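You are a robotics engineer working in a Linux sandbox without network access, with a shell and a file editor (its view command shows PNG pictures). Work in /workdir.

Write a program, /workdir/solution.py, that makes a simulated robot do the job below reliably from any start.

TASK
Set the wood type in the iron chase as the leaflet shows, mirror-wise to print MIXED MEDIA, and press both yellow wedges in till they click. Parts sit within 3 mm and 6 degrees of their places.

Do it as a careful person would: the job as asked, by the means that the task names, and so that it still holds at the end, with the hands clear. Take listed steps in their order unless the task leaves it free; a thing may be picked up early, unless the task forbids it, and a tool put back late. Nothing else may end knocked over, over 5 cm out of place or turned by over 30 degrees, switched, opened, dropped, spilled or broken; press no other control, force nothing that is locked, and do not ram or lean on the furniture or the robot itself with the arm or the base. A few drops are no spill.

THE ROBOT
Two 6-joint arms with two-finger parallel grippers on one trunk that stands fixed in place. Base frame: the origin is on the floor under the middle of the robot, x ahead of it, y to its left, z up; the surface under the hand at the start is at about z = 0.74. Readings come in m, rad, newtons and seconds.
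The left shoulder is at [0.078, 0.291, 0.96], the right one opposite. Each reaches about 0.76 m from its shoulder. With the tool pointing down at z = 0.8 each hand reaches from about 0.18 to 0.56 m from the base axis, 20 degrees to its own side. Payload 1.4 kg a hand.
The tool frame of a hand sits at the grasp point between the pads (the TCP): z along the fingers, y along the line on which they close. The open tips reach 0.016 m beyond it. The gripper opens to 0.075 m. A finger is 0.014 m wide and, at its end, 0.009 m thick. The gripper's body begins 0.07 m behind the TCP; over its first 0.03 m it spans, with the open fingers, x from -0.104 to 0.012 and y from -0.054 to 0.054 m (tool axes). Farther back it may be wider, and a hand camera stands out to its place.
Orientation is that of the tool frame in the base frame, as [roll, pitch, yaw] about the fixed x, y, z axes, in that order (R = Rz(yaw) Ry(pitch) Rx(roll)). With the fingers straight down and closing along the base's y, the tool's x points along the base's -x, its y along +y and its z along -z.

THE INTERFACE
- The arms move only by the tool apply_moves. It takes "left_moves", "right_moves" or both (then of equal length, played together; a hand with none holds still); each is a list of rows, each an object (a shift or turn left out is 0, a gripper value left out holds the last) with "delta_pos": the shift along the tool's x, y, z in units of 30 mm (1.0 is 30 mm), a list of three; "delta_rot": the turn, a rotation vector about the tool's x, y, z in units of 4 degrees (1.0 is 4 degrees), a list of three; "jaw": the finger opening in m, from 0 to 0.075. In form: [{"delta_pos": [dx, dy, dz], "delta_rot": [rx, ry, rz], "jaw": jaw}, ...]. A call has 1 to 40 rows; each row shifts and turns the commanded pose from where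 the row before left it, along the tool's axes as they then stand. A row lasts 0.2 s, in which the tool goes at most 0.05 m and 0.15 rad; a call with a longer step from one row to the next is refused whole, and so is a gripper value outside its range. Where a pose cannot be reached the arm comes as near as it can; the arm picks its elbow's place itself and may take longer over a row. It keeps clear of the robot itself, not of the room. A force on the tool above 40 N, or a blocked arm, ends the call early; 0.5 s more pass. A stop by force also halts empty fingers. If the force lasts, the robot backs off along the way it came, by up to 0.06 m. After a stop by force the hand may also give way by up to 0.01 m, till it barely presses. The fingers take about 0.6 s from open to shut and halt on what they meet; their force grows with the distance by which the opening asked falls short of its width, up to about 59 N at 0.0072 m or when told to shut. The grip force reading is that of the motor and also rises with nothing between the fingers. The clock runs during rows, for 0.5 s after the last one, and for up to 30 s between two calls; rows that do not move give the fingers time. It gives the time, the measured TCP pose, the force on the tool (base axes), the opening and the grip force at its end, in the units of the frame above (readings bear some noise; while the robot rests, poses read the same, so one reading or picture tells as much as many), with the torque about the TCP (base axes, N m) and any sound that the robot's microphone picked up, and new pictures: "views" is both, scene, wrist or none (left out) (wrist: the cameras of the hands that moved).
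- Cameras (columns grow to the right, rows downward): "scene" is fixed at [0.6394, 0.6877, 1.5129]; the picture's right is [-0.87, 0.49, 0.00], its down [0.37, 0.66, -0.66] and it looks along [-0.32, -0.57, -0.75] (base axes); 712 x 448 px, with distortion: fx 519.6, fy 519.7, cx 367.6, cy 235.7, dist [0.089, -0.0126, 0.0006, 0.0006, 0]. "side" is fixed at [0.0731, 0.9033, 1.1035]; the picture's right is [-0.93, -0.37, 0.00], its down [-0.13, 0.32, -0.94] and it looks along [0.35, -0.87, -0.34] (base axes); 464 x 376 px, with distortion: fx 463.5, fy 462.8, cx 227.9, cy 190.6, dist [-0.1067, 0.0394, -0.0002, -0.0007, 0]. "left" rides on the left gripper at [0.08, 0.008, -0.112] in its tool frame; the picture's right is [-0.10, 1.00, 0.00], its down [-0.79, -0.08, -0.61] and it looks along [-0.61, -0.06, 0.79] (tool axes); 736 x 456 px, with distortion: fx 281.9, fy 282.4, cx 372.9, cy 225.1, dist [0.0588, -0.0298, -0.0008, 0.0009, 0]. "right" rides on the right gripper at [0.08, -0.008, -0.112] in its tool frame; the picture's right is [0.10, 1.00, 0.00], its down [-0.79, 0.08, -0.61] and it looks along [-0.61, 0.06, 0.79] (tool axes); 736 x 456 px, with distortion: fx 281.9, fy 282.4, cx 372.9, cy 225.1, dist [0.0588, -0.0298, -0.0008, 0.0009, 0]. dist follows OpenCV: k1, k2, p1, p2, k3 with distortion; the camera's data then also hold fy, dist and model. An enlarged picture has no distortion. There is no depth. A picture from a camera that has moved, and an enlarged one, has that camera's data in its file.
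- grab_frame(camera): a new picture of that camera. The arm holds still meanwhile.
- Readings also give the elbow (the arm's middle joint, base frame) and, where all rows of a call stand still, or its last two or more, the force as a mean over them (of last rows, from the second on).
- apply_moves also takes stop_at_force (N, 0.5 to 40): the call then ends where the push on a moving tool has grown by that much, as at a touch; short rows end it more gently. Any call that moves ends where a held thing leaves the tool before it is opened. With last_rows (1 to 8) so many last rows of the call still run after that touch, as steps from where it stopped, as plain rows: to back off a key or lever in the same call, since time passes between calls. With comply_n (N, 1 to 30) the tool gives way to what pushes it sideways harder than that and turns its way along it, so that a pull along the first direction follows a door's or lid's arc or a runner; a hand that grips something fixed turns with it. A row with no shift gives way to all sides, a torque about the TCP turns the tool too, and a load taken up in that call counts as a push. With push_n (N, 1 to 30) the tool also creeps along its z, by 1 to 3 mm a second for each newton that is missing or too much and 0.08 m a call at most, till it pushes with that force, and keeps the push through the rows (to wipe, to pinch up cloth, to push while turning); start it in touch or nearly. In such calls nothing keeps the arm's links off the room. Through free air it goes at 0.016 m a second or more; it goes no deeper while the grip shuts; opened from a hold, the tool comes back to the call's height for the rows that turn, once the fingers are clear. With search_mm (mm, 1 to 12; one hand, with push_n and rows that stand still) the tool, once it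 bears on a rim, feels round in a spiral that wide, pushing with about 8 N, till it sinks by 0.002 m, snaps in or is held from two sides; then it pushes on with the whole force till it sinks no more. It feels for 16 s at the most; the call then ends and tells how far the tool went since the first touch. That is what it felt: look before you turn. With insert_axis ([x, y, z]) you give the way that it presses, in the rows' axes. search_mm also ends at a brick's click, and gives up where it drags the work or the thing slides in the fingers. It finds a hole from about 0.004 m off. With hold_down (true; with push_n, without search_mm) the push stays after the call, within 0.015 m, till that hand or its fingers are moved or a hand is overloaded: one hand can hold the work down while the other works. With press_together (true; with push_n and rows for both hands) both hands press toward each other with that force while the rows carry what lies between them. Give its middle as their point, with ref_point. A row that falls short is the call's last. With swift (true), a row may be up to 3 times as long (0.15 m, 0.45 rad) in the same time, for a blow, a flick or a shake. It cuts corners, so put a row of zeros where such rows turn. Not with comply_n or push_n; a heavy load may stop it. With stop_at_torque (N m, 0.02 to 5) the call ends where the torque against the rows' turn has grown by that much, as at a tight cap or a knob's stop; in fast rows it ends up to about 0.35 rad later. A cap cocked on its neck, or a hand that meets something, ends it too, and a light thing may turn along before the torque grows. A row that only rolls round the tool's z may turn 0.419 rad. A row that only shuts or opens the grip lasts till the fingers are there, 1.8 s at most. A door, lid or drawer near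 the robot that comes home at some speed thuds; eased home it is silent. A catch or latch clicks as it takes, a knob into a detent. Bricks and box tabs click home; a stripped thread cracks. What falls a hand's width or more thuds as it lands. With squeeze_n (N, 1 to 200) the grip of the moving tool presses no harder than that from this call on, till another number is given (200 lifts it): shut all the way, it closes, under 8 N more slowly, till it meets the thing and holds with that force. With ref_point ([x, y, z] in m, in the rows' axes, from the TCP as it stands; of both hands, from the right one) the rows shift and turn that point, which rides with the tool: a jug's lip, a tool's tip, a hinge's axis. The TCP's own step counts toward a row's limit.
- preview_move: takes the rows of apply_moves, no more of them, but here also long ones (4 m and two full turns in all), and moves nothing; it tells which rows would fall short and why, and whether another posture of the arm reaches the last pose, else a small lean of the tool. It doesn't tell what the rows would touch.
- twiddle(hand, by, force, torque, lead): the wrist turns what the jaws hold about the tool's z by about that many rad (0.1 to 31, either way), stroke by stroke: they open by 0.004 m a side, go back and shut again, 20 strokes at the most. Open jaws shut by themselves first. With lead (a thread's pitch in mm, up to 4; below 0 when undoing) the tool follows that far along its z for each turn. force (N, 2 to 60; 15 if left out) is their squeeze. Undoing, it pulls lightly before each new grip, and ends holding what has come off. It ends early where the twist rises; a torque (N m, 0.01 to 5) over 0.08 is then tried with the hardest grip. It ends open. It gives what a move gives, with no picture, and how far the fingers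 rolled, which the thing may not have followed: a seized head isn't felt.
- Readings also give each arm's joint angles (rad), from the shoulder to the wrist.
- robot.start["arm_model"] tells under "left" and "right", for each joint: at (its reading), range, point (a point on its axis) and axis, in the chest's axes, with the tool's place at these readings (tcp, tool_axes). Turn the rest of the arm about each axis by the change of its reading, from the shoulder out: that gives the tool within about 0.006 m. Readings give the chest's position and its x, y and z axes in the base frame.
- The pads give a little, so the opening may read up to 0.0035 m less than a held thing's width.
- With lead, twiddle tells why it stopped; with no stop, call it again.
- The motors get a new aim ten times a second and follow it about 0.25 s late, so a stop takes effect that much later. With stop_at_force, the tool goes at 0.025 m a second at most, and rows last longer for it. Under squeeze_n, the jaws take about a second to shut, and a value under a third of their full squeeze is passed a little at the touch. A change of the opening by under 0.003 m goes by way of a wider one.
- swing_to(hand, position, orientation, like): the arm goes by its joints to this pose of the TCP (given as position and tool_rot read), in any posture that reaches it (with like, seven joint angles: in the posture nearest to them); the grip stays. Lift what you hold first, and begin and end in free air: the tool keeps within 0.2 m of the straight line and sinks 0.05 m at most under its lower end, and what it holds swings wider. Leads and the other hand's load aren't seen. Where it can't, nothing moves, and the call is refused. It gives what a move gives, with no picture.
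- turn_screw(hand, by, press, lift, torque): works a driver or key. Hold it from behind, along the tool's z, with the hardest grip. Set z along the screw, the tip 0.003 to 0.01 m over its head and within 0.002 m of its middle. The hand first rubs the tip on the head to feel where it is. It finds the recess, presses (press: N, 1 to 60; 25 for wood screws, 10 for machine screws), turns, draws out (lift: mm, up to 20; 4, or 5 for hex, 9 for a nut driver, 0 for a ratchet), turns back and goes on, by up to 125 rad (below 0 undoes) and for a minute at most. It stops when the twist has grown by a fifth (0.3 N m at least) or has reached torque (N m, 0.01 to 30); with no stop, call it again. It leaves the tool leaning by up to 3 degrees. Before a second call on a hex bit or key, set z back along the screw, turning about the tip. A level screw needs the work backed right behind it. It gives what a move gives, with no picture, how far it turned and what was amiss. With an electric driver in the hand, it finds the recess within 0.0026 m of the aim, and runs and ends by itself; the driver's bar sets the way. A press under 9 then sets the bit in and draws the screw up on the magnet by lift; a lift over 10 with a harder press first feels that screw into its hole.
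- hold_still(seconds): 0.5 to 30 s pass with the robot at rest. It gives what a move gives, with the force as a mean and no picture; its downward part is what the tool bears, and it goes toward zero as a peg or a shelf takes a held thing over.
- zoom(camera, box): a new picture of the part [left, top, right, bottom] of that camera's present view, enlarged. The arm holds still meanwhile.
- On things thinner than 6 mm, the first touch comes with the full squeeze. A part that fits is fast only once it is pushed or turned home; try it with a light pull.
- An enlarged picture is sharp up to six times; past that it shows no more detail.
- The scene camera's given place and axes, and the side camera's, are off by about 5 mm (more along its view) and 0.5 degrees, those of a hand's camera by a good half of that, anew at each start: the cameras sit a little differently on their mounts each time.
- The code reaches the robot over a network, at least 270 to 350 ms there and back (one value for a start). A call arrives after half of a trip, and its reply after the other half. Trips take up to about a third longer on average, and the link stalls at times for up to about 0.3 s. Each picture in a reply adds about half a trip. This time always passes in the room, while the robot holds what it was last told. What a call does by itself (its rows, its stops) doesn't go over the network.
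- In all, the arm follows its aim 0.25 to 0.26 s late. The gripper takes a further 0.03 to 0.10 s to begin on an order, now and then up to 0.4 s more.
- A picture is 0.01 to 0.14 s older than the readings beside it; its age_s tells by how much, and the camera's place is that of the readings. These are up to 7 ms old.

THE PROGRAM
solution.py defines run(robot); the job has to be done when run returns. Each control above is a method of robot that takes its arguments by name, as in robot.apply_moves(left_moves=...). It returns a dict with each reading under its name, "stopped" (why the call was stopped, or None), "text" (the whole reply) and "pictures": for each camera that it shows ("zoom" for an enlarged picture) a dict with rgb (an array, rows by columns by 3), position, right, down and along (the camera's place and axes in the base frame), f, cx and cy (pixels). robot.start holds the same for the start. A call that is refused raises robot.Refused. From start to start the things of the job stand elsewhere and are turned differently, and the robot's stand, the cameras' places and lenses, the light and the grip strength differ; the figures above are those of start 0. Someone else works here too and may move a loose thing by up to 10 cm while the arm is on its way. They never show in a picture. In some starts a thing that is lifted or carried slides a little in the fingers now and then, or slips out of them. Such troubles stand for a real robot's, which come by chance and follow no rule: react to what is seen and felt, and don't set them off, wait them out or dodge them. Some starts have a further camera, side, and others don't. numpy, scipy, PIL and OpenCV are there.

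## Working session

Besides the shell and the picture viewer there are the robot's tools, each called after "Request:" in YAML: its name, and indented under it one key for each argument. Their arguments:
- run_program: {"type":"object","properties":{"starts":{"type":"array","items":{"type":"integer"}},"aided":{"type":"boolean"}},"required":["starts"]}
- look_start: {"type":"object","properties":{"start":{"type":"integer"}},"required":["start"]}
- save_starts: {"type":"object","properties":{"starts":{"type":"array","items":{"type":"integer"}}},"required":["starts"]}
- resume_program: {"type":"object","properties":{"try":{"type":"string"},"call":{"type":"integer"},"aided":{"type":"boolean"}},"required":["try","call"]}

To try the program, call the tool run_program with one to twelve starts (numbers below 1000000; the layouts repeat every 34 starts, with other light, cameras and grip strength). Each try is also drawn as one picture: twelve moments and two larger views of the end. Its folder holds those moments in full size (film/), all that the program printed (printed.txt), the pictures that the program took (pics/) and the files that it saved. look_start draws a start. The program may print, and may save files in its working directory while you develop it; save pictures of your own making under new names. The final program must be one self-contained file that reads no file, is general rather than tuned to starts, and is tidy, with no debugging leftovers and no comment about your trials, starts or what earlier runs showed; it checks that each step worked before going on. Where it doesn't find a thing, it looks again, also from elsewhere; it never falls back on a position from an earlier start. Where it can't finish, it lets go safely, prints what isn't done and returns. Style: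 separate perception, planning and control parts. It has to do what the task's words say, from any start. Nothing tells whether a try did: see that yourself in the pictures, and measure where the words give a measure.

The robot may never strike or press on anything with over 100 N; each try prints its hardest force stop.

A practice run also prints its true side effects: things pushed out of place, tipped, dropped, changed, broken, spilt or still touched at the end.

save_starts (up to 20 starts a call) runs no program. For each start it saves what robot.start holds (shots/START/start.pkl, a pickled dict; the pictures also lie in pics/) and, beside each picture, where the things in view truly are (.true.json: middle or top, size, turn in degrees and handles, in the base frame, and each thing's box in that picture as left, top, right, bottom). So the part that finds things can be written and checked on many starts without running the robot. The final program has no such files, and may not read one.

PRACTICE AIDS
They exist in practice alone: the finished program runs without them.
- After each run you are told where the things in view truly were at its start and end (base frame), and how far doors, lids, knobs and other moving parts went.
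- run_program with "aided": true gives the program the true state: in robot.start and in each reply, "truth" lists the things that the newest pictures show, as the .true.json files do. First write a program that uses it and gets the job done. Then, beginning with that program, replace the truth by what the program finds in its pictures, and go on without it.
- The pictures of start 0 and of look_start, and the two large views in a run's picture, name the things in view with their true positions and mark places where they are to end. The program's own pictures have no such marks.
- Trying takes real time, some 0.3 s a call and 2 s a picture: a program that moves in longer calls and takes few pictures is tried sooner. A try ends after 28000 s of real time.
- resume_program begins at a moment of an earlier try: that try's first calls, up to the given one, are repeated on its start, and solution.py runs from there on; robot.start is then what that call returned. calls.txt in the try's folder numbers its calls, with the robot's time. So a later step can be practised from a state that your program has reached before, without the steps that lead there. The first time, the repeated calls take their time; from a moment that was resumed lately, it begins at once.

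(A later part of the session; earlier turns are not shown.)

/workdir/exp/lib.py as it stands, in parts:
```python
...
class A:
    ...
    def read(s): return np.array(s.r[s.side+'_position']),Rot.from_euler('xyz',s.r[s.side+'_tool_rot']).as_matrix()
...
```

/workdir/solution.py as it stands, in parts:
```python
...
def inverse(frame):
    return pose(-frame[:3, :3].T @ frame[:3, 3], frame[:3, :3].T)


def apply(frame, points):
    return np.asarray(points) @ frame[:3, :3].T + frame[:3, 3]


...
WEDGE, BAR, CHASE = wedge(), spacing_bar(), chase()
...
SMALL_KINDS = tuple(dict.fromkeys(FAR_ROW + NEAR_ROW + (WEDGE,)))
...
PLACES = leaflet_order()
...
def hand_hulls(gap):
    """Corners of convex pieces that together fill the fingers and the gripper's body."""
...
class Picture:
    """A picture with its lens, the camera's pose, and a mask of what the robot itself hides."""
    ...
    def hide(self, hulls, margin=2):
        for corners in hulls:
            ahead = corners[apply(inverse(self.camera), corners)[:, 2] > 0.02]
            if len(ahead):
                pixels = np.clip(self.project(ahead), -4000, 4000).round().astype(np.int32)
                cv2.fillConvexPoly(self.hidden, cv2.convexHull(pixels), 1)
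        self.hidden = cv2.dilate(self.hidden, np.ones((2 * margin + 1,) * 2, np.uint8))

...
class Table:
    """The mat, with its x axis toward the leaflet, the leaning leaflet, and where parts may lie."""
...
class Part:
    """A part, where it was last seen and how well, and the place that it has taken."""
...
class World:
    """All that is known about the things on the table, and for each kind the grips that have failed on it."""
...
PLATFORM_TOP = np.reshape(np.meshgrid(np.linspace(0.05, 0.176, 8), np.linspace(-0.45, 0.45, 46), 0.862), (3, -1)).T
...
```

```bash
cd /workdir; cat src/b_shapes.py; cat /tmp/slot.py; cat exp/dev.py
```

```text
# ======================================================================================
# The things of the job
# ======================================================================================

ANY, BRIGHT, DARK = (0, 0, 0), (0.5, 0.3, 0.2), (-0.7, -0.3, 0)
WOOD, BROWN, RED, BLUE = (1.0, 0, -0.5), (1.3, -1.3, 0), (1, -0.5, 0), (-0.3, 0, 1)
YELLOW, IRON = (0.45, 0.35, -1.3), (0.3, -1.5, 1.4)
BODY_HEIGHT, RELIEF, STENCIL_CELL, STENCIL_SIZE = 21, 2, 0.25, 192


class Outline:
    """Points along the edges of a solid, each with the normals of its two faces.

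    colour is the way the colour falls from the solid to what lies behind it, crease_colour the way
    it falls from the first face to the second.  An edge with relief belongs to a raised figure.
    cargo lists boxes that ride on the solid and may hide its edges, and stencil maps a raised
    letter, which may hide them too.
    """

    def __init__(self):
        self.rows, self.cargo, self.stencil = [], [], None

    def add(self, start, end, first, second, colour, crease_colour=ANY, radius=0.0, relief=0.0,
            trust=1.0, crease_trust=0.4, step=2.0):
        """Adds one edge; its measures are in millimetres."""
        start, end = np.array(start, float), np.array(end, float)
        length = np.linalg.norm(end - start)
        margin = min(0.4 * length, 0.7 + radius)
        count = max(1, round((length - 2 * margin) / step))
        crease_trust *= 1 - unit(first) @ unit(second)
        for place in margin + (np.arange(count) + 0.5) / count * (length - 2 * margin):
            point = start + (end - start) * place / length
            self.rows.append([*point * MM, *(end - start) / length, *unit(first), *unit(second), *colour,
                              *crease_colour, radius * MM, relief * MM, trust, crease_trust])

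    def add_prism(self, profile, low, high, axes=np.eye(3), **look):
        """A convex profile, counter-clockwise in the first two axes, drawn out along the third."""
        corners = np.c_[profile, np.zeros(len(profile))] @ axes
        up = axes[2]
        normals = unit(np.cross(np.roll(corners, -1, 0) - corners, up))
        for i, (a, b) in enumerate(zip(corners, np.roll(corners, -1, 0))):
            self.add(a + high * up, b + high * up, up, normals[i], **look)
            self.add(a + low * up, b + low * up, -up, normals[i], **look)
            self.add(a + low * up, a + high * up, normals[i - 1], normals[i], **look)

    def add_figure(self, polygon, top, relief, colour, **look):
        """A raised figure; its polygon runs counter-clockwise, that of a hole clockwise."""
        corners = np.c_[polygon, np.full(len(polygon), top)]
        for a, b in zip(corners, np.roll(corners, -1, 0)):
            self.add(a, b, Z, np.cross(b - a, Z), colour, relief=relief, **look)

    def finish(self):
        table = np.array(self.rows)
        self.point, self.tangent, self.first, self.second, self.colour, self.crease_colour = \
            np.split(table[:, :18], 6, axis=1)
        self.radius, self.relief, self.trust, self.crease_trust = table[:, 18:].T
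        return self

    def carrying(self, boxes):
        loaded = copy.copy(self)
        loaded.cargo = boxes
        return loaded


def rectangle(width, depth, y=0.0):
    return [(width / 2, y - depth / 2), (width / 2, y + depth / 2),
            (-width / 2, y + depth / 2), (-width / 2, y - depth / 2)]


def with_mirror_image(half):
    """Completes a polygon from its half at x >= 0, given upward."""
    return half + [(-x, y) for x, y in reversed(half) if x]


def with_lower_half(half):
    """Completes a polygon from its half at y >= 0, given from right to left."""
    return half + [(x, -y) for x, y in reversed(half) if y]


def half_ellipse(x, width, height):
    return [(x - width * np.sin(angle), height * np.cos(angle)) for angle in np.linspace(0, np.pi, 9)]


@dataclass(eq=False)
class Kind:
    """A kind of part: its body's size, its edges, and the turn after which it looks the same."""
    name: str
    size: np.ndarray
    outline: Outline
    period: float

    def box(self, frame, margin=0.0):
        return frame, self.size * (-0.5, -0.5, 0) - margin, self.size * (0.5, 0.5, 1) + margin

    def points(self):
        """Points on the top and the underside of its body."""
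        along = np.linspace(-0.5, 0.5, 3 + int(self.size[0] / 0.03))
        return np.array(list(itertools.product(along, (-0.5, 0, 0.5), (0, 1)))) * self.size

    def apart(self, frame, other):
        """How far its points are apart, at the most, between two poses."""
        return np.linalg.norm(apply(frame, self.points()) - apply(other, self.points()), axis=1).max()

    def resting(self, way):
        """Its pose when, turned this way, it has its middle over the origin and its lowest point level with it."""
        return shift(z=np.abs(way[2, :3]) @ self.size / 2) @ way @ shift(z=-self.size[2] / 2)

    def rests(self):
        """Its poses when it stands upright, lies on an end, on a side, or on its head."""
        ways = np.eye(4), turn(Y, np.pi / 2), turn(X, np.pi / 2), turn(Y, np.pi)
        return [self.resting(way) for way in ways]

    def leans(self):
        """Its poses when it is propped up against something."""
        return [self.resting(turn(X, angle * DEG) @ turn(Z, side))
                for angle in (25, 45, 65) for side in np.arange(0, self.period - 0.01, 30 * DEG)]


def flips_of(kind):
    return [turn(Z, angle) for angle in np.arange(0, 6, kind.period)]


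def nearest_alike(kind, frame, other):
    """Of the poses in which a part looks as it does in the frame, the one most like the other pose."""
    return max((frame @ flip for flip in flips_of(kind)), key=lambda way: way[:3, 0] @ other[:3, 0])


def block(name, width, figure, period=360, ink=DARK):
    outline, letter = Outline(), ink is DARK
    outline.add_prism(rectangle(width, 40), 0, BODY_HEIGHT, colour=WOOD if letter else ANY, radius=1.2,
                      trust=0.5, crease_trust=0.15)
    for polygon in figure:
        outline.add_figure(polygon, BODY_HEIGHT + RELIEF, RELIEF if letter else 0.2, ink, step=1.5)
    if letter:
        cells = [np.int32(np.array(polygon) / STENCIL_CELL + STENCIL_SIZE / 2) for polygon in figure]
        outline.stencil = cv2.fillPoly(np.zeros((STENCIL_SIZE,) * 2, np.uint8), cells, 1)
    return Kind(name, np.array([width, 40, BODY_HEIGHT]) * MM, outline.finish(), period * DEG)


def wedge():
    outline = Outline()
    outline.add_prism([(5.3, 0), (8, 7.2), (8, 21), (-8, 21), (-8, 7.2), (-5.3, 0)], -19, 19,
                      np.array([X, Z, -Y]), colour=YELLOW, crease_trust=0.6, step=1.5)
    return Kind("yellow wedge", np.array([16, 38, 21]) * MM, outline.finish(), np.pi)


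def spacing_bar():
    outline = Outline()
    outline.add_prism(rectangle(186, 18), 0, 13, colour=BROWN, crease_colour=BRIGHT, radius=0.5, step=3)
    return Kind("spacing bar", np.array([186, 18, 13]) * MM, outline.finish(), np.pi)


def chase():
    outline = Outline()
    for (width, depth), facing, colour, trust in ((220, 131.1), 1, IRON, 0.6), ((188.85, 100.2), -1, BRIGHT, 0.3):
        corners = np.c_[rectangle(width, depth), np.full(4, 16)]
        for a, b in zip(corners, np.roll(corners, -1, 0)):
            outline.add(a, b, Z, facing * np.cross(b - a, Z), colour, BRIGHT, trust=trust, crease_trust=1, step=4)
    outline.add_figure(rectangle(60, 11, -58.15), 17.3, 0.01, RED)
    return Kind("iron chase", np.array([220, 131.1, 16]) * MM, outline.finish(), 2 * np.pi)


LETTER_M = block("letter M", 36, [with_mirror_image(
    [(0, -13.15), (9.87, 3.85), (9.87, -17.56), (15.72, -17.56), (15.72, 17.56), (11.02, 17.56), (0, -1.36)])])
LETTER_X = block("letter X", 30, [with_mirror_image(
    [(0, -5.31), (8.22, -17.68), (10.78, -17.68), (13.04, -16.17), (13.04, -14.44), (3.5, 0),
     (13.04, 14.44), (13.04, 16.17), (10.78, 17.68), (8.22, 17.68), (0, 5.31)])], 180)
LETTER_D = block("letter D", 28, [[(11.76, -17.64), (11.76, 17.64)] + half_ellipse(0.54, 12.21, 17.64),
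                                  ([(5.88, -11.82), (5.88, 11.82)] + half_ellipse(1.27, 6.98, 11.82))[::-1]])
LETTER_A = block("letter A", 33, [with_mirror_image(
    [(0, -9.68), (6.19, -9.68), (9.24, -17.61), (12.16, -17.61), (14.49, -16.52), (14.49, -15.08), (2.01, 17.61)]),
    [(0, 6.61), (3.95, -3.82), (-3.95, -3.82)]])
LETTER_E = block("letter E", 25, [with_lower_half(
    [(10.21, 17.67), (-10.21, 17.67), (-10.21, 11.86), (4.31, 11.86), (4.31, 2.92), (-6.57, 2.92)])])
LETTER_I = block("letter I", 17, [rectangle(5.86, 35.28)], 180)
DIAMOND = block("red diamond", 34, [[(13.72, 0), (0, 17.31), (-13.72, 0), (0, -17.31)],
                                    [(5.54, 0), (0, -7.04), (-5.54, 0), (0, 7.04)]], 180, RED)
STAR = block("blue star", 31, [[(radius * np.cos(i * np.pi / 8), radius * np.sin(i * np.pi / 8))
                                for i, radius in enumerate((14.1, 6.6) * 8)]], 180, BLUE)
WEDGE, BAR, CHASE = wedge(), spacing_bar(), chase()

MAT_TOP, MAT_HALF = 0.746, np.array([0.156, 0.39])
BED_HALF, BED_FLOOR, RED_MARK = np.array([94.4, 50.1]) * MM, 5 * MM, shift(y=-58.15 * MM)
LANE_WIDTH = 2 * BED_HALF[1] - LETTER_M.size[1] - BAR.size[1]
FAR_ROW = (LETTER_M, LETTER_I, LETTER_X, LETTER_E, LETTER_D, DIAMOND)
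NEAR_ROW = (STAR, LETTER_M, LETTER_E, LETTER_D, LETTER_I, LETTER_A)
SMALL_KINDS = tuple(dict.fromkeys(FAR_ROW + NEAR_ROW + (WEDGE,)))


@dataclass(eq=False)
class Place:
    """Where a part belongs in the chase when all is pushed up into the far right corner."""
    kind: Kind
    frame: np.ndarray
    row: str


def row_places(kinds, row, far_side):
    end, places = BED_HALF[0], []
    for kind in kinds:
        width, depth, _ = kind.size
        places.append(Place(kind, shift(end - width / 2, far_side - depth / 2, BED_FLOOR), row))
        end -= width
    return places


def leaflet_order():
    """The far row, the bar, the near row, then the wedges; each row fills from its right end."""
    far = row_places(FAR_ROW + (WEDGE,), "far", BED_HALF[1])
    bar = row_places((BAR,), "middle", BED_HALF[1] - 40 * MM)
    near = row_places(NEAR_ROW + (WEDGE,), "near", BED_HALF[1] - 58 * MM)
    return far[:-1] + bar + near[:-1] + far[-1:] + near[-1:]


PLACES = leaflet_order()
BAR_PLACE = next(place for place in PLACES if place.kind is BAR)
NEEDED = Counter(place.kind for place in PLACES)


def chase_boxes(frame):
    """The chase's floor and its four walls."""
    (x, y), (outer_x, outer_y, top) = BED_HALF, CHASE.size * (0.5, 0.5, 1)
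    corners = [((-x, -y, 0), (x, y, BED_FLOOR)),
               ((x, -outer_y, 0), (outer_x, outer_y, top)), ((-outer_x, -outer_y, 0), (-x, outer_y, top)),
               ((-x, y, 0), (x, outer_y, top)), ((-x, -outer_y, 0), (x, -y, top))]
    return [(frame, np.array(low), np.array(high)) for low, high in corners]


# ======================================================================================
# The hand
# ======================================================================================

SIDES = {"left": 1, "right": -1}
FINGERTIP = np.array([0.8, 0, 15.6]) * MM
WIDEST = 0.075
FAR_POINTS = 33
# A finger takes up the room of a stair of boxes: each one's underside, back and thickness, in millimetres.
FINGER_STEPS = ((15.6, -7, 9), (6.4, -34, 9), (-15, -58, 19), (-37, -82, 27), (-58, -104, 27))
CAMERA = np.array([0.08, 0, -0.1112])


def nominal_mount(side):
    sign = SIDES[side]
    axes = np.array([[-0.098 * sign, 0.9952, 0], [-0.7878, -0.0773 * sign, -0.6112],
                     [-0.6083, -0.0598 * sign, 0.7913]]).T
    return pose(CAMERA + 0.008 * sign * Y, Rotation.from_matrix(axes).as_matrix())


def on_finger(points, gap, sign):
    """Tool coordinates of points that are given in millimetres from one finger's pad."""
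    return (np.array(points) * MM + (0, gap / 2, 0)) * (1, sign, 1)


def finger_outline(gap):
    outline, black = Outline(), (-0.3, -0.45, -0.25)
    outer = [(6.75, 2.06, 15.7), (6.9, 6.9, -12.23), (7.21, 18.14, -40)]
    inner = [(6.12, -0.12, 15.53), (-4.38, -0.26, 15.47), (-17.71, -0.3, 0), (-40.11, 1.24, -25)]
    for sign, (line, facing) in itertools.product((1, -1), ((outer, Y), (inner, -Y))):
        corners = on_finger(line, gap, sign) / MM
        for a, b in zip(corners, corners[1:]):
            outline.add(a, b, X, sign * facing, black, relief=0.001, step=1)
    return outline.finish()


def hand_hulls(gap):
    """Corners of convex pieces that together fill the fingers and the gripper's body."""
    tip = [(x, y, 15.6) for x in (6.5, -4.4) for y in (0, 2.1)]
    middle = [(x, y, -12.2) for x in (7, -28.5) for y in (0, 7)]
    knee = [(x, y, -40) for x in (7.3, -56) for y in (0, 18.2)]
    root = [(x, y, -70) for x in (9, -92) for y in (0, 27)]
    pieces = [on_finger(piece, gap, sign) for sign in (1, -1)
              for piece in (tip + middle, middle + knee, knee + root)]
    return pieces + [np.array(list(itertools.product((12, -104), (-54, 54), (-70, -100)))) * MM]


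def hand_points(gap):
    """Points spread over the outside of the fingers, the gripper's body and the camera."""
    finger = []
    for z, back, thickness in FINGER_STEPS:
        xs = np.linspace(7, back, 2 + (7 - back) // (8 if z > 0 else 16))
        finger += [(x, thickness, z) for x in xs] + [(x, 0, z) for x in (xs if z > 0 else xs[-2:])]
    body = list(itertools.product((12, -27, -65, -104), (-54, -18, 18, 54), (-70,)))
    body += list(itertools.product((12, -104), (-54, 54), (-100,))) + [(-75, 0, -190), (-75, 0, -140)]
    camera = [(x, y, z) for x, z in ((62, -108), (84, -102), (104, -118)) for y in (-25, 0, 25)]
    camera += [(39, -20, -105), (39, 20, -105)]
    return np.vstack([on_finger(finger, gap, 1), on_finger(finger, gap, -1), np.array(body + camera) * MM])
import pickle,glob,json,sys,time,numpy as np
from PIL import Image
sys.path.insert(0,'/workdir'); exec(open('/workdir/solution.py').read())
run='/workdir/runs/071_start3820'
D=pickle.load(open(run+'/shots.pkl','rb'));S=D['shots']
fs=sorted([g for g in glob.glob(run+'/pics/*.png') if '/000_' not in g],key=lambda g:int(g.split('/')[-1].split('_')[0]))
K={k.name:k for k in SMALL_KINDS+(BAR,)}
T=Table.__new__(Table);T.__dict__.update(D['table'])
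def load(i):
    s=S[i];j=json.load(open(fs[i][:-4]+'.json'));j['rgb']=np.array(Image.open(fs[i]).convert('RGB'))
    p=Picture(j);p.camera=s['camera'].copy()
    try: p.hide_hand(s['tool'],s['gap'])
    except AttributeError: pass
    w=World(T,s['chase'].copy());w.parts=[Part(K[n],f.copy(),q,None if pl is None else PLACES[pl]) for n,f,q,pl in s['parts'] if n!='letter A']
    return p,w
if __name__=='__main__':
  for i in [int(a) for a in sys.argv[1:]]:
    p,w=load(i);ok=w.track_chase(p);place=PLACES[12];t=time.process_time()
    pt=apply(w.chase@place.frame,place.kind.size*Z)
    f=identify_fallen(p,pt,place.kind,w.floors(pt)[:1],w.blockers())
    e=inverse(w.chase)@f.frame
    print(i,S[i]['call'],ok,'q %.2f'%view_quality(p,pt),'score %.2f share %.2f'%(f.score,f.share),'mid',np.round(apply(e,place.kind.size*(0,0,.5))*1e3),'up',np.round(e[:3,2],2),'admit',w.admit(p,place.kind,f),'%.1fs'%(time.process_time()-t))
# ---- development logging (not part of the final program) ----
import pickle, time, traceback, functools
np.set_printoptions(precision=1, suppress=True, linewidth=200)
_U = np.r_[[1e3] * 3, [1 / DEG] * 3]
_S = dict(t=0, call=0, truth=[], depth=0, ts=None, shots=[])
_F = open('log.txt', 'w')
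def log(*a):
    print('#%d' % _S['call'], ' '.join(' '.join(map(str, a)).split()).replace('[ ', '[') if 'Traceback' not in str(a[0]) else a[0], file=_F, flush=True)
def _fmt(f): 
    return '(%.1f %.1f %.1f | %.1f %.1f y%.1f)' % (*f[:3, 3] * 1e3, np.arcsin(f[2, 1]) / DEG, -np.arcsin(f[2, 0]) / DEG, heading(f) / DEG)
def _true_in_chase(kind, est):
    T = _S['truth']; C = [t for t in T if t['name'] == 'iron chase'] or _S.get('lastC')
    if not C: return ''
    _S['lastC'] = C
    Cf = shift(*C[0]['centre']) @ turn(Z, C[0]['yaw'] * DEG) @ shift(z=-.008); best = None
    for t in T:
        if kind.name.lower() in t['name']:
            h = kind.size[2] + (.002 if 'block' in t['name'] else 0)
            f = inverse(Cf) @ shift(*t['centre']) @ turn(Z, t['yaw'] * DEG) @ shift(z=-h / 2)
            d = np.linalg.norm(f[:3, 3] - est[:3, 3])
            if best is None or d < best[0]: best = (d, f, t)
    return '' if best is None else 'TRUE(%.1f %.1f %.1f | tilt %d y%.0f)' % (*best[1][:3, 3] * 1e3, best[2]['tilt'], heading(best[1]) / DEG)
def _part(part):
    w = _S['ts'].world; e = inverse(w.chase) @ part.frame
    return part.kind.name + ' inchase' + _fmt(e) + ' ' + _true_in_chase(part.kind, e)
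class _Robot:
    def __init__(s, r): s.r = r; s.start = r.start; s.Refused = r.Refused; _S['truth'] = r.start.get('truth', [])
    def __getattr__(s, n):
        def f(**k):
            r = getattr(s.r, n)(**k); _S['call'] += 1; _S['t'] = r.get('time_s', _S['t'])
            if r.get('truth') and r.get('pictures'):
                T = r['truth']; _S['truth'] = T['things'] if isinstance(T, dict) else T
            if r.get('heard'): log('HEARD', n, repr(r['heard']))
            if n == 'apply_moves':
                side = 'left' if 'left_moves' in k else 'right'
                extra = [l for l in r['text'].splitlines() if not l.startswith(('time_s', 'left_', 'right_', 'chest', 'truth')) and 'joints allow' not in l]
                log('. move', side[0], len(k[side + '_moves']), 'gap %.1f' % (r[side + '_finger_gap'] * 1e3), 'F', r[side + '_contact_force'], r['stopped'] or '', ' / '.join(extra)[:260])
            return r
        return f
def _wrap(cls, name, before=None, after=None):
    orig = getattr(cls, name) if cls else globals()[name]
    @functools.wraps(orig)
    def f(*a, **k):
        if before: log(name, before(*a, **k)); _S['depth'] += 1
        try: r = orig(*a, **k)
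        except (Setback, Stuck) as e:
            if not hasattr(e, 'logged'): log('!!', type(e).__name__, e); e.logged = 1
            raise
        finally:
            if before: _S['depth'] -= 1
        if after:
            t = after(r, *a, **k)
            if t: log(name, '->', t)
        return r
    setattr(cls, name, f) if cls else globals().__setitem__(name, f)
def _gd(p):
    if p is None: return 'None'
    g = p.grip; x = g.tool[:3, 0]
    return '%s %s cost %.1f pitch %+d tool(x%s y%s) open %.0f %s %s' % (p.part.kind.name, p.arm.side, p.cost, round(np.degrees(-np.arcsin(x[2]))), g.tool[:3, 0], g.tool[:3, 1], g.opening * 1e3, _fmt(p.part.frame), 'DIRECT' if p.spot is None else 'to ' + _fmt(p.spot))
def _shot(r, arm, *a, **k):
    w = _S['ts'].world
    _S['shots'].append(dict(call=_S['call'], side=arm.side, tool=arm.tool(), camera=r.camera.copy(), gap=arm.gap, truth=_S['truth'], chase=w and w.chase.copy(),
        parts=w and [(p.kind.name, p.frame.copy(), p.quality, p.place and PLACES.index(p.place)) for p in w.parts]))
    pickle.dump(dict(shots=_S['shots'], table=w and {k: v for k, v in w.table.__dict__.items() if k != 'green'}), open('shots.pkl', 'wb'))
_wrap(None, 'plan_move', after=lambda r, *a: _gd(r))
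_wrap(None, 'fit_held', after=lambda r, pic, kind, tool, hold, *a: 'score %.2f share %.2f change %s' % (r.score, r.share, to_twist(inverse(hold) @ inverse(tool) @ r.frame) * _U))
_wrap(None, 'calibrate', after=lambda r, s: '%d sightings %s %s %s' % (len(s), r[0]['left'] / DEG, r[0]['right'] / DEG, _fmt(r[1])))
_wrap(None, 'route', after=lambda r, *a: 'vias %d' % (len(r) - 1) if len(r) > 1 else '')
_wrap(Arm, 'look', after=_shot)
_wrap(Arm, 'settle', after=lambda r, arm, tool, *a, **k: '%s' % (difference(arm.tool(), tool) * _U))
_wrap(World, 'measure', after=lambda r, w, pic, part: '%s%s score %.2f share %.2f change %s' % ('SET ' * bool(part.place), part.kind.name, r.score, r.share, to_twist(inverse(part.frame) @ r.frame) * _U))
_wrap(World, 'fit_chase', after=lambda r, *a, **k: 'score %.2f share %.2f' % (r.score, r.share))
_wrap(None, 'identify', after=lambda r, *a: '%s %.2f %.2f %s' % (r[0] and r[0].name, r[1].score, r[1].share, _fmt(r[1].frame)) if r[1].score > .6 else '')
_wrap(World, 'admit', after=lambda r, w, pic, kind, fit, *a: '%s score %.2f share %.2f %s %s' % (kind and kind.name, fit.score, fit.share, _fmt(fit.frame), 'ADDED') if w.parts and w.parts[-1].frame is fit.frame else '')
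_o_send = Arm.send; _S['sends'] = []
def _send(arm, aims, jaw=None):
    import sys
    rec = dict(call=_S['call'] + 1, side=arm.side, before=arm.read_joints(), aim0=solve(arm.side, arm.aim)[0], aims=solve(arm.side, np.array(aims))[0], state=arm.play.state.copy(),
               touching=sys._getframe(1).f_locals.get('touching'), by=sys._getframe(2).f_code.co_name, loaded=bool(_S['ts'].load))
    r = _o_send(arm, aims, jaw); _S['sends'].append(dict(rec, after=arm.read_joints(), done=r, t=_S['t'])); pickle.dump(_S['sends'], open('sends.pkl', 'wb')); return r
Arm.send = _send
_o_tc = World.track_chase
def _tc(w, pic, held=None):
    c = w.chase; r = _o_tc(w, pic, held); log('track_chase', r, to_twist(inverse(c) @ w.chase) * _U, _part(held) if held else ''); return r
World.track_chase = _tc
for _n in ('survey', 'search', 'shunt', 'push_bar', 'let_go', 'put_down', 'line_up', 'press', 'proofread', 'unload'): _wrap(Typesetter, _n, before=lambda *a, **k: '')
_wrap(Typesetter, 'look_at', before=lambda s, p, *a: p * 1e3)
_wrap(Typesetter, 'take', before=lambda s, p: p.part.kind.name)
_wrap(Typesetter, 'advance', before=lambda s, p: '==== %d %s cpu %.0f' % (PLACES.index(p), p.kind.name, time.process_time()))
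_wrap(Typesetter, 'set_in', before=lambda s, e, *a: _fmt(e.place.frame) + ' MIRROR' * e.near_edge_leads)
_wrap(Typesetter, 'inspect', after=lambda r, s, arm, part: '%s place %s' % (_part(part), part.place and part.place.frame[:2, 3] * 1e3))
_wrap(World, 'forget', after=lambda r, w, part: _part(part))
_wrap(None, 'identify_fallen', after=lambda r, pic, pt, kind, *a: '%s %.2f %.2f %s z%s' % (kind.name, r.score, r.share, _fmt(r.frame), r.frame[:3, 2]) if r.score > .55 else '')
_o_rt = World.review_type
def _rt(w, pic):
    before = {p: p.place for p in w.parts}; _o_rt(w, pic)
    for p in w.parts:
        if before.get(p) is not p.place: log('PLACE', p.place and PLACES.index(p.place), _part(p))
World.review_type = _rt
_o_init = Typesetter.__init__
def _init(s, robot): _S['ts'] = s; _o_init(s, robot)
Typesetter.__init__ = _init
_o_run = run
_o_survey = Typesetter.survey
def _survey(s):
    _o_survey(s)
    if _S.get('resumed'): s.proofread()
Typesetter.survey = _survey
def run(robot):
    robot = _Robot(robot)
    if 'left' not in robot.start.get('pictures', {}):
        _S['resumed'] = True; robot.start = dict(robot.start, pictures={s: robot.grab_frame(camera=s)['pictures'][s] for s in SIDES})
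    try: _o_run(robot)
    except Exception:
        log(traceback.format_exc()); print('CRASH', traceback.format_exc()[-300:])
    log('END cpu %.0f' % time.process_time())
```

```bash
cd /workdir; export OMP_NUM_THREADS=1 OPENBLAS_NUM_THREADS=1; python3 /tmp/v11.py 073_start4240 "[0,1,2,3,6,7,8,9,12,13,14,15,18,19,20,26,32,38,44,45,46,47,51,54]"; ls runs/*/shots.pkl | wc -l; ls runs/*/shots.pkl | tail -30 | tr '\n' ' '; cat src/h_arm.py | sed -n 1,187p
```

```text
91
runs/034_start21/shots.pkl runs/035_start21/shots.pkl runs/036_start54/shots.pkl runs/036_start56/shots.pkl runs/036_start57/shots.pkl runs/036_start87/shots.pkl runs/037_start57/shots.pkl runs/037_start91/shots.pkl runs/040_start58/shots.pkl runs/040_start61/shots.pkl runs/040_start62/shots.pkl runs/041_start25/shots.pkl runs/041_start26/shots.pkl runs/041_start27/shots.pkl runs/043_start29/shots.pkl runs/043_start63/shots.pkl runs/052_start2810/shots.pkl runs/054_start2810/shots.pkl runs/055_start2810/shots.pkl runs/056_start2810/shots.pkl runs/070_start11/shots.pkl runs/070_start13/shots.pkl runs/070_start29/shots.pkl runs/070_start3820/shots.pkl runs/070_start47/shots.pkl runs/070_start56/shots.pkl runs/071_start11/shots.pkl runs/071_start3820/shots.pkl runs/071_start56/shots.pkl runs/072_start3820/shots.pkl 

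# ======================================================================================
# Control: one arm
# ======================================================================================

FAST, GENTLE = 0.036, 0.005
SHIFT_UNIT, TURN_UNIT, MOST_ROWS = 0.03, 4 * DEG, 40
JOINT_STOPS = np.array([np.inf, np.inf, np.inf, PITCH_LIMIT, np.inf, ROLL_LIMIT])
CLOSE_UP = [140, 0, 600, 285]


class Setback(Exception):
    """A step has gone wrong in a way that a new look and a new plan may mend; blame is the grip's share in it."""
    blame = 1.0


class Surprise(Setback):
    """A part is not where or what it was thought to be, which says little against the grip."""
    blame = 0.3


class Stuck(Exception):
    """The job cannot be carried on."""


class JointPlay:
    """Learns how far each joint trails its aim: a steady sag plus friction against the motion."""

    def __init__(self):
        self.state = np.r_[np.zeros(6), 0.25, 0.75, 0.45, 0.25, 0.35, 0.3] * DEG
        self.noise = np.array([0.1, 0.2, 0.3, 0.3, 0.13, 0.1]) * DEG
        self.covariance = np.diag(np.repeat((0.3, 0.12), 6) * DEG) ** 2

    def lead(self, motion):
        return self.state[:6] + self.state[6:] * np.tanh(motion / (0.06 * DEG))

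    def doubt(self, sag, friction):
        """Widens the uncertainty by these shares of the noise."""
        self.covariance += np.diag(np.r_[sag * self.noise, friction * self.noise]) ** 2

    def learn(self, lag, motion, wobble):
        """Takes in the lag after a motion; wobble is a mix of joints by which the arm may miss its aim anyway."""
        moved = np.abs(motion) > 0.15 * DEG
        rows = np.c_[np.eye(6), np.diag(np.sign(motion))][moved]
        noise = (np.diag(self.noise ** 2) + np.outer(wobble, wobble))[np.ix_(moved, moved)]
        gain = self.covariance @ rows.T @ np.linalg.inv(rows @ self.covariance @ rows.T + noise)
        self.state += gain @ (lag[moved] - rows @ self.state)
        self.covariance -= gain @ rows @ self.covariance


class Locks:
    """Which wedges are locked, by ear: each click has locked one, and each pop has freed one or the other."""

    def __init__(self):
        self.count, self.places = 0, set()

    def hear(self, reply):
        heard = str(reply.get("heard"))
        self.count = max(self.count + heard.count("snap") + heard.count("click") - heard.count("pop"), 0)
        if "pop" in heard:
            self.places.clear()

    def credit(self, place):
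        """Takes a wedge that has just been pressed as locked, if a click is not yet accounted for."""
        if self.count > len(self.places):
            self.places.add(place)


class Arm(Linkage):
    """An arm with its gripper and camera; it passes the sounds of its calls on to the locks."""

    def __init__(self, robot, side, locks):
        super().__init__(side, np.zeros(6))
        self.robot, self.locks = robot, locks
        self.take(robot.start)
        self.play, self.aim = JointPlay(), self.read
        mount = find_mount(robot.start["pictures"][side], side, self.gap)
        self.mount = mount.frame if mount.score > 0.6 else nominal_mount(side)
        self.told_mount = inverse(self.read) @ Picture(robot.start["pictures"][side]).camera

    def take(self, reply):
        """Takes over the readings of a reply."""
        angles = reply[f"{self.side}_tool_rot"]
        self.read = pose(reply[f"{self.side}_position"], Rotation.from_euler("xyz", angles).as_matrix())
        self.gap = reply[f"{self.side}_finger_gap"]

    def call(self, control, **arguments):
        try:
            reply = getattr(self.robot, control)(**arguments)
        except self.robot.Refused as refusal:
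            self.aim = self.read
            raise Setback(f"the robot refuses a call ({refusal})") from refusal
        self.locks.hear(reply)
        return reply

    def read_joints(self):
        return solve(self.side, self.read)[0]

    def tool(self):
        return forward(self.side, self.read_joints() + self.offsets)

    def look(self, box=CLOSE_UP):
        """A new picture of the hand's camera: the box enlarged, or without one the whole view."""
        if box is None:
            picture = Picture(self.call("grab_frame", camera=self.side)["pictures"][self.side])
        else:
            picture = Picture(self.call("zoom", camera=self.side, box=list(box))["pictures"]["zoom"])
        self.read = picture.camera @ inverse(self.told_mount)
        picture.camera = self.tool() @ self.mount
        picture.hide([apply(self.tool(), hull) for hull in hand_hulls(self.gap)] + [PLATFORM_TOP])
        return picture

    def sighting(self, fit):
        """A list with the sighting of the chase that a good fit in the newest picture stands for, else an empty one."""
        if fit.score < 0.78 or fit.share < 0.45:
            return []
        return [Sighting(self.side, self.read_joints(), inverse(self.tool()) @ fit.frame, fit.covariance)]

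    def send(self, aims, jaw=None):
        """Leads the commanded pose through the aims; False if the arm was stopped or held back."""
        rows = []
        for aim in aims:
            twist = to_twist(inverse(self.aim) @ aim)
            count = int(np.ceil(max(np.linalg.norm(twist[:3]) / 0.048, np.linalg.norm(twist[3:]) / 0.145, 1)))
            for left in range(count, 0, -1):
                step = to_twist(inverse(self.aim) @ aim) / left
                self.aim = self.aim @ from_twist(step)
                rows.append({"delta_pos": (step[:3] / SHIFT_UNIT).tolist(),
                             "delta_rot": (step[3:] / TURN_UNIT).tolist()})
        if jaw is not None:
            rows[0]["jaw"] = float(np.clip(jaw, 0, WIDEST))
        for first in range(0, len(rows), MOST_ROWS):
            reply = self.call("apply_moves", **{f"{self.side}_moves": rows[first:first + MOST_ROWS]})
            self.take(reply)
            if reply["stopped"] or "out of reach" in reply["text"] or "would meet" in reply["text"]:
                self.aim = self.read
                self.play.doubt(2, 0)
                return False
        return True

    def aim_for(self, joints, motion):
        return forward(self.side, np.clip(joints + self.play.lead(motion), -JOINT_STOPS, JOINT_STOPS))

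    def follow(self, tools, pace=FAST, touching=False, jaw=None):
        """Moves the tool through the poses, each joint led by as much as it is known to trail."""
        start = joints = self.read_joints()
        aims = []
        for tool in tools:
            steps = between(self.side, forward(self.side, joints + self.offsets), tool, pace)
            for number, step in enumerate(solve(self.side, np.array(steps))[0] - self.offsets):
                motion = (step - joints) * len(steps)
                aims += [self.aim_for(angles, motion) for angles in ([step] if number else [joints, step])]
                joints = step
        done = self.send(aims, jaw)
        change = min(0.13 + np.abs(self.read_joints() - start).max(), 0.4)
        self.play.doubt(change, change / 4)
        if done and not touching:
            slopes = jacobian(self.side, joints)
            nod = np.linalg.lstsq(slopes, np.r_[np.zeros(3), 0.4 * DEG * slopes[3:, 1]], rcond=0.005)[0]
            self.play.learn(solve(self.side, self.aim)[0] - self.read_joints(), motion, nod)
        return done

    def settle(self, tool, within, pace=2 * GENTLE):
        """Moves to a pose in free air until the readings agree with it.

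        If the tool stays above the pose, it has met something, and its lag teaches nothing.
        """
        learnt = copy.deepcopy(self.play)
        for tries in range(5):
            self.play.doubt(0.2 * tries, 0.2 * tries)
            self.follow([tool], pace)
            if self.miss(tool) < within * (1 + tries / 8):
                return
            if tries and self.tool()[2, 3] - tool[2, 3] > 8 * MM:
                break
        if self.tool()[2, 3] - tool[2, 3] > 3.5 * MM:
            self.play = learnt
        self.play.doubt(1, 0)

    def miss(self, tool):
        return mismatch(self.tool(), tool)

    def set_jaw(self, jaw, pressing=False):
        """Opens or shuts the fingers, with the arm resting where it is or else pressing on."""
        self.send([self.aim if pressing else self.aim_for(self.read_joints(), np.zeros(6))] * 3, jaw)
        return self.gap
```

View /tmp/v11.png

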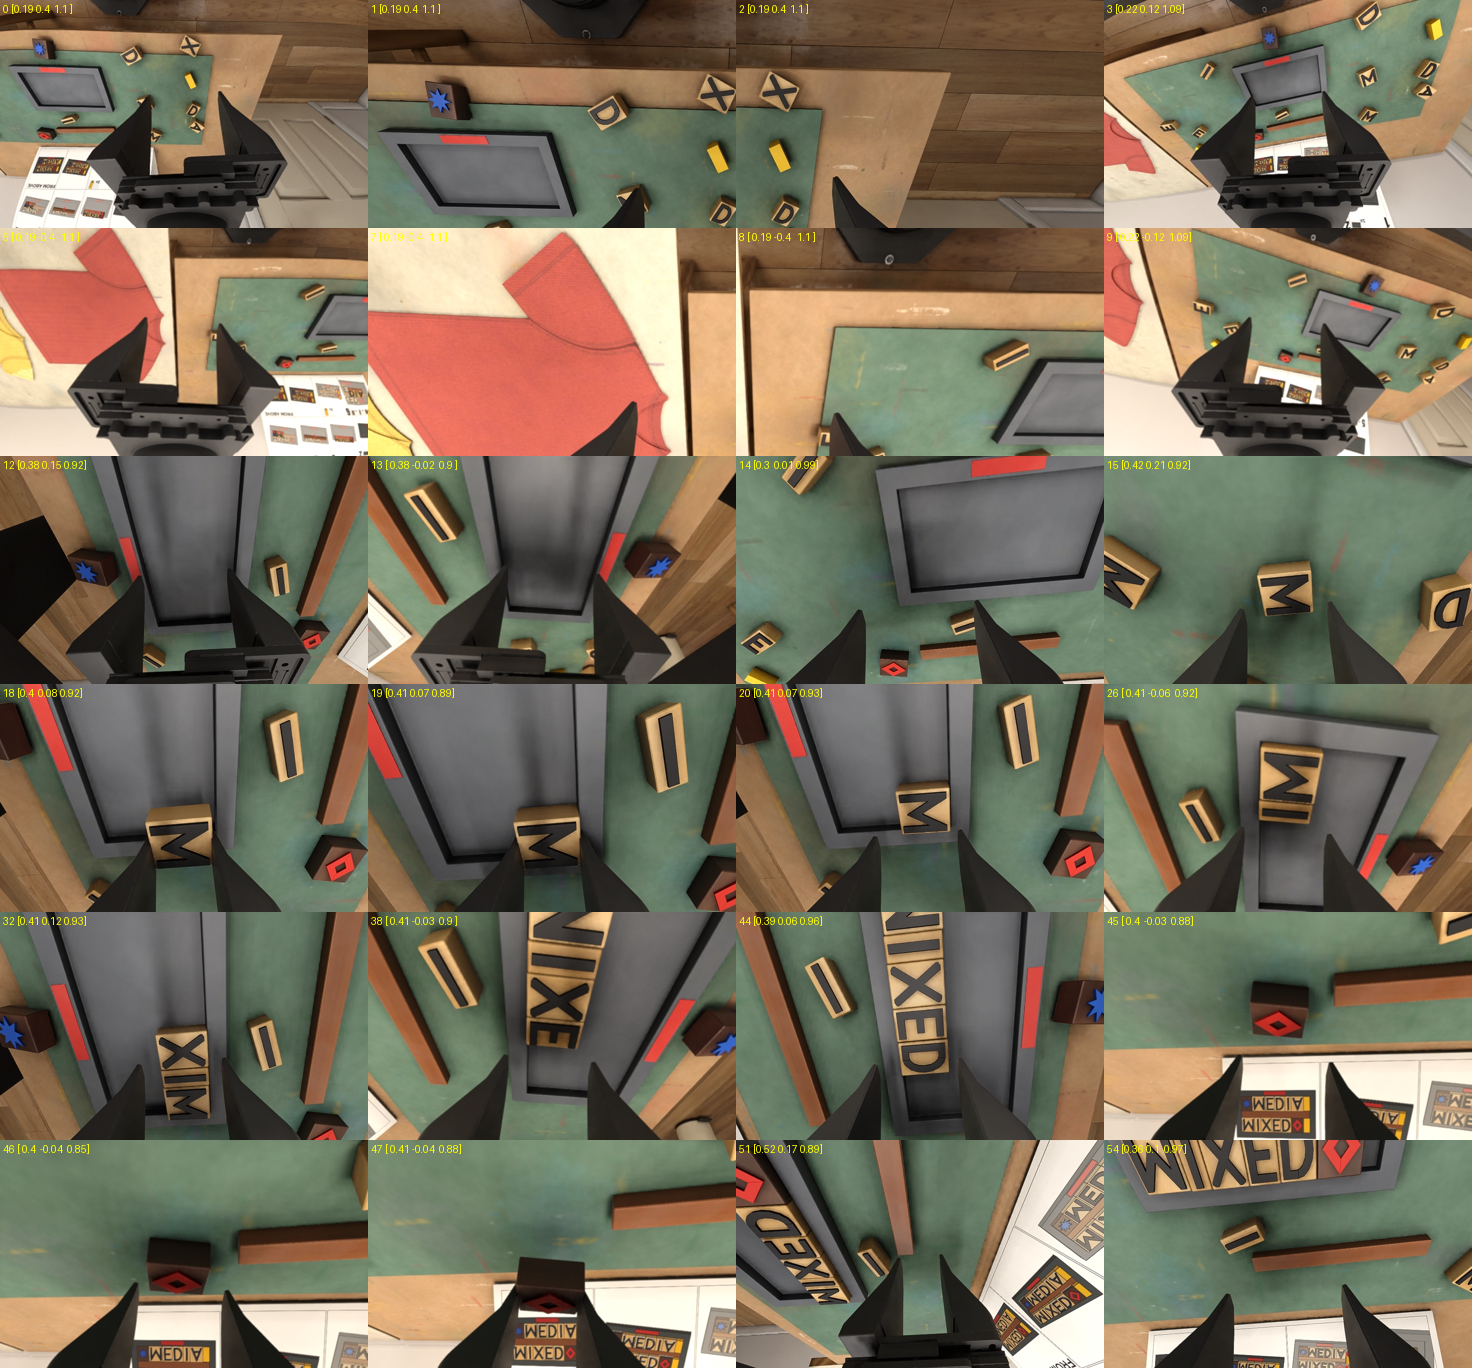

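```bash
cd /workdir; export OMP_NUM_THREADS=1 OPENBLAS_NUM_THREADS=1; nproc; grep -n "PLATFORM_TOP" src/*.py | head -3
cat > /tmp/barlib.py <<'EOF'
import pickle,glob,json,sys,time,numpy as np
from PIL import Image
exec(open('/workdir/solution.py').read())
K={k.name:k for k in SMALL_KINDS+(BAR,)}
def open_run(run):
    D=pickle.load(open(run+'/shots.pkl','rb'));S=D['shots']
    fs=sorted([g for g in glob.glob(run+'/pics/*.png') if '/000_' not in g],key=lambda g:int(g.split('/')[-1].split('_')[0]))
    T=Table.__new__(Table);T.__dict__.update(D['table'] or {})
    return S,fs,T
def load(S,fs,T,i):
    s=S[i];j=json.load(open(fs[i][:-4]+'.json'));j['rgb']=np.array(Image.open(fs[i]).convert('RGB'))
    p=Picture(j);p.camera=s['camera'].copy()
    p.hide([apply(s['tool'],h) for h in hand_hulls(s['gap'])]+[PLATFORM_TOP])
    w=World(T,s['chase'].copy());w.parts=[Part(K[n],f.copy(),q,None if pl is None else PLACES[pl]) for n,f,q,pl in s['parts']]
    return p,w
EOF
cat > /tmp/bar1.py <<'EOF'
exec(open('/tmp/barlib.py').read())
from multiprocessing import Pool
def job(run):
    out=[]
    try: S,fs,T=open_run(run)
    except Exception as e: return out
    if len(S)!=len(fs) or not hasattr(T,'mat'): return out
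    for i,s in enumerate(S):
        if not s['parts']: continue
        b=[q for q in s['parts'] if q[0]=='spacing bar']
        if not b: continue
        j=json.load(open(fs[i][:-4]+'.json'))
        # cheap test: is the middle roughly in view
        c=s['camera'];loc=apply(inverse(c),b[0][1][:3,3])
        if loc[2]<0.03: continue
        u=loc[:2]/loc[2]*j['f']+(j['cx'],j['cy'])
        if not(-150<u[0]<890 and -150<u[1]<600): continue
        held=s['gap']<0.02 and s['gap']>0.008 and np.linalg.norm(s['tool'][:3,3]-b[0][1][:3,3])<0.12
        out.append((run,i,b[0][3] is not None,held))
    return out
runs=sorted(g[:-10] for g in glob.glob('/workdir/runs/*/shots.pkl'))
with Pool(8) as P: R=sum(P.map(job,runs),[])
pickle.dump(R,open('/tmp/barshots.pkl','wb'))
print(len(R),len({r[0] for r in R}),'loose',sum(not r[2] and not r[3] for r in R),'set',sum(r[2] for r in R),'held',sum(r[3] and not r[2] for r in R))
print(sorted({r[0].split('/')[-1] for r in R}))
EOF
time python3 /tmp/bar1.py
```

```text
1
src/g_planning.py:8:PLATFORM_TOP = np.reshape(np.meshgrid(np.linspace(0.05, 0.176, 8), np.linspace(-0.45, 0.45, 46), 0.862), (3, -1)).T
src/h_arm.py:111:        picture.hide([apply(self.tool(), hull) for hull in hand_hulls(self.gap)] + [PLATFORM_TOP])
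4481 49 loose 1767 set 2600 held 114
['026_start13', '026_start15', '026_start37', '026_start38', '026_start39', '026_start43', '026_start48', '026_start52', '027_start34', '027_start35', '027_start36', '027_start40', '027_start41', '027_start42', '027_start44', '027_start45', '032_start46', '032_start47', '032_start49', '032_start50', '032_start51', '032_start53', '034_start21', '035_start21', '036_start54', '036_start56', '036_start57', '036_start87', '037_start57', '037_start91', '040_start58', '040_start61', '040_start62', '041_start25', '041_start26', '041_start27', '043_start29', '043_start63', '052_start2810', '070_start11', '070_start13', '070_start29', '070_start3820', '070_start47', '070_start56', '071_start11', '071_start3820', '071_start56', '072_start3820']
real	0m1.478s
user	0m1.525s
sys	0m0.282s
```

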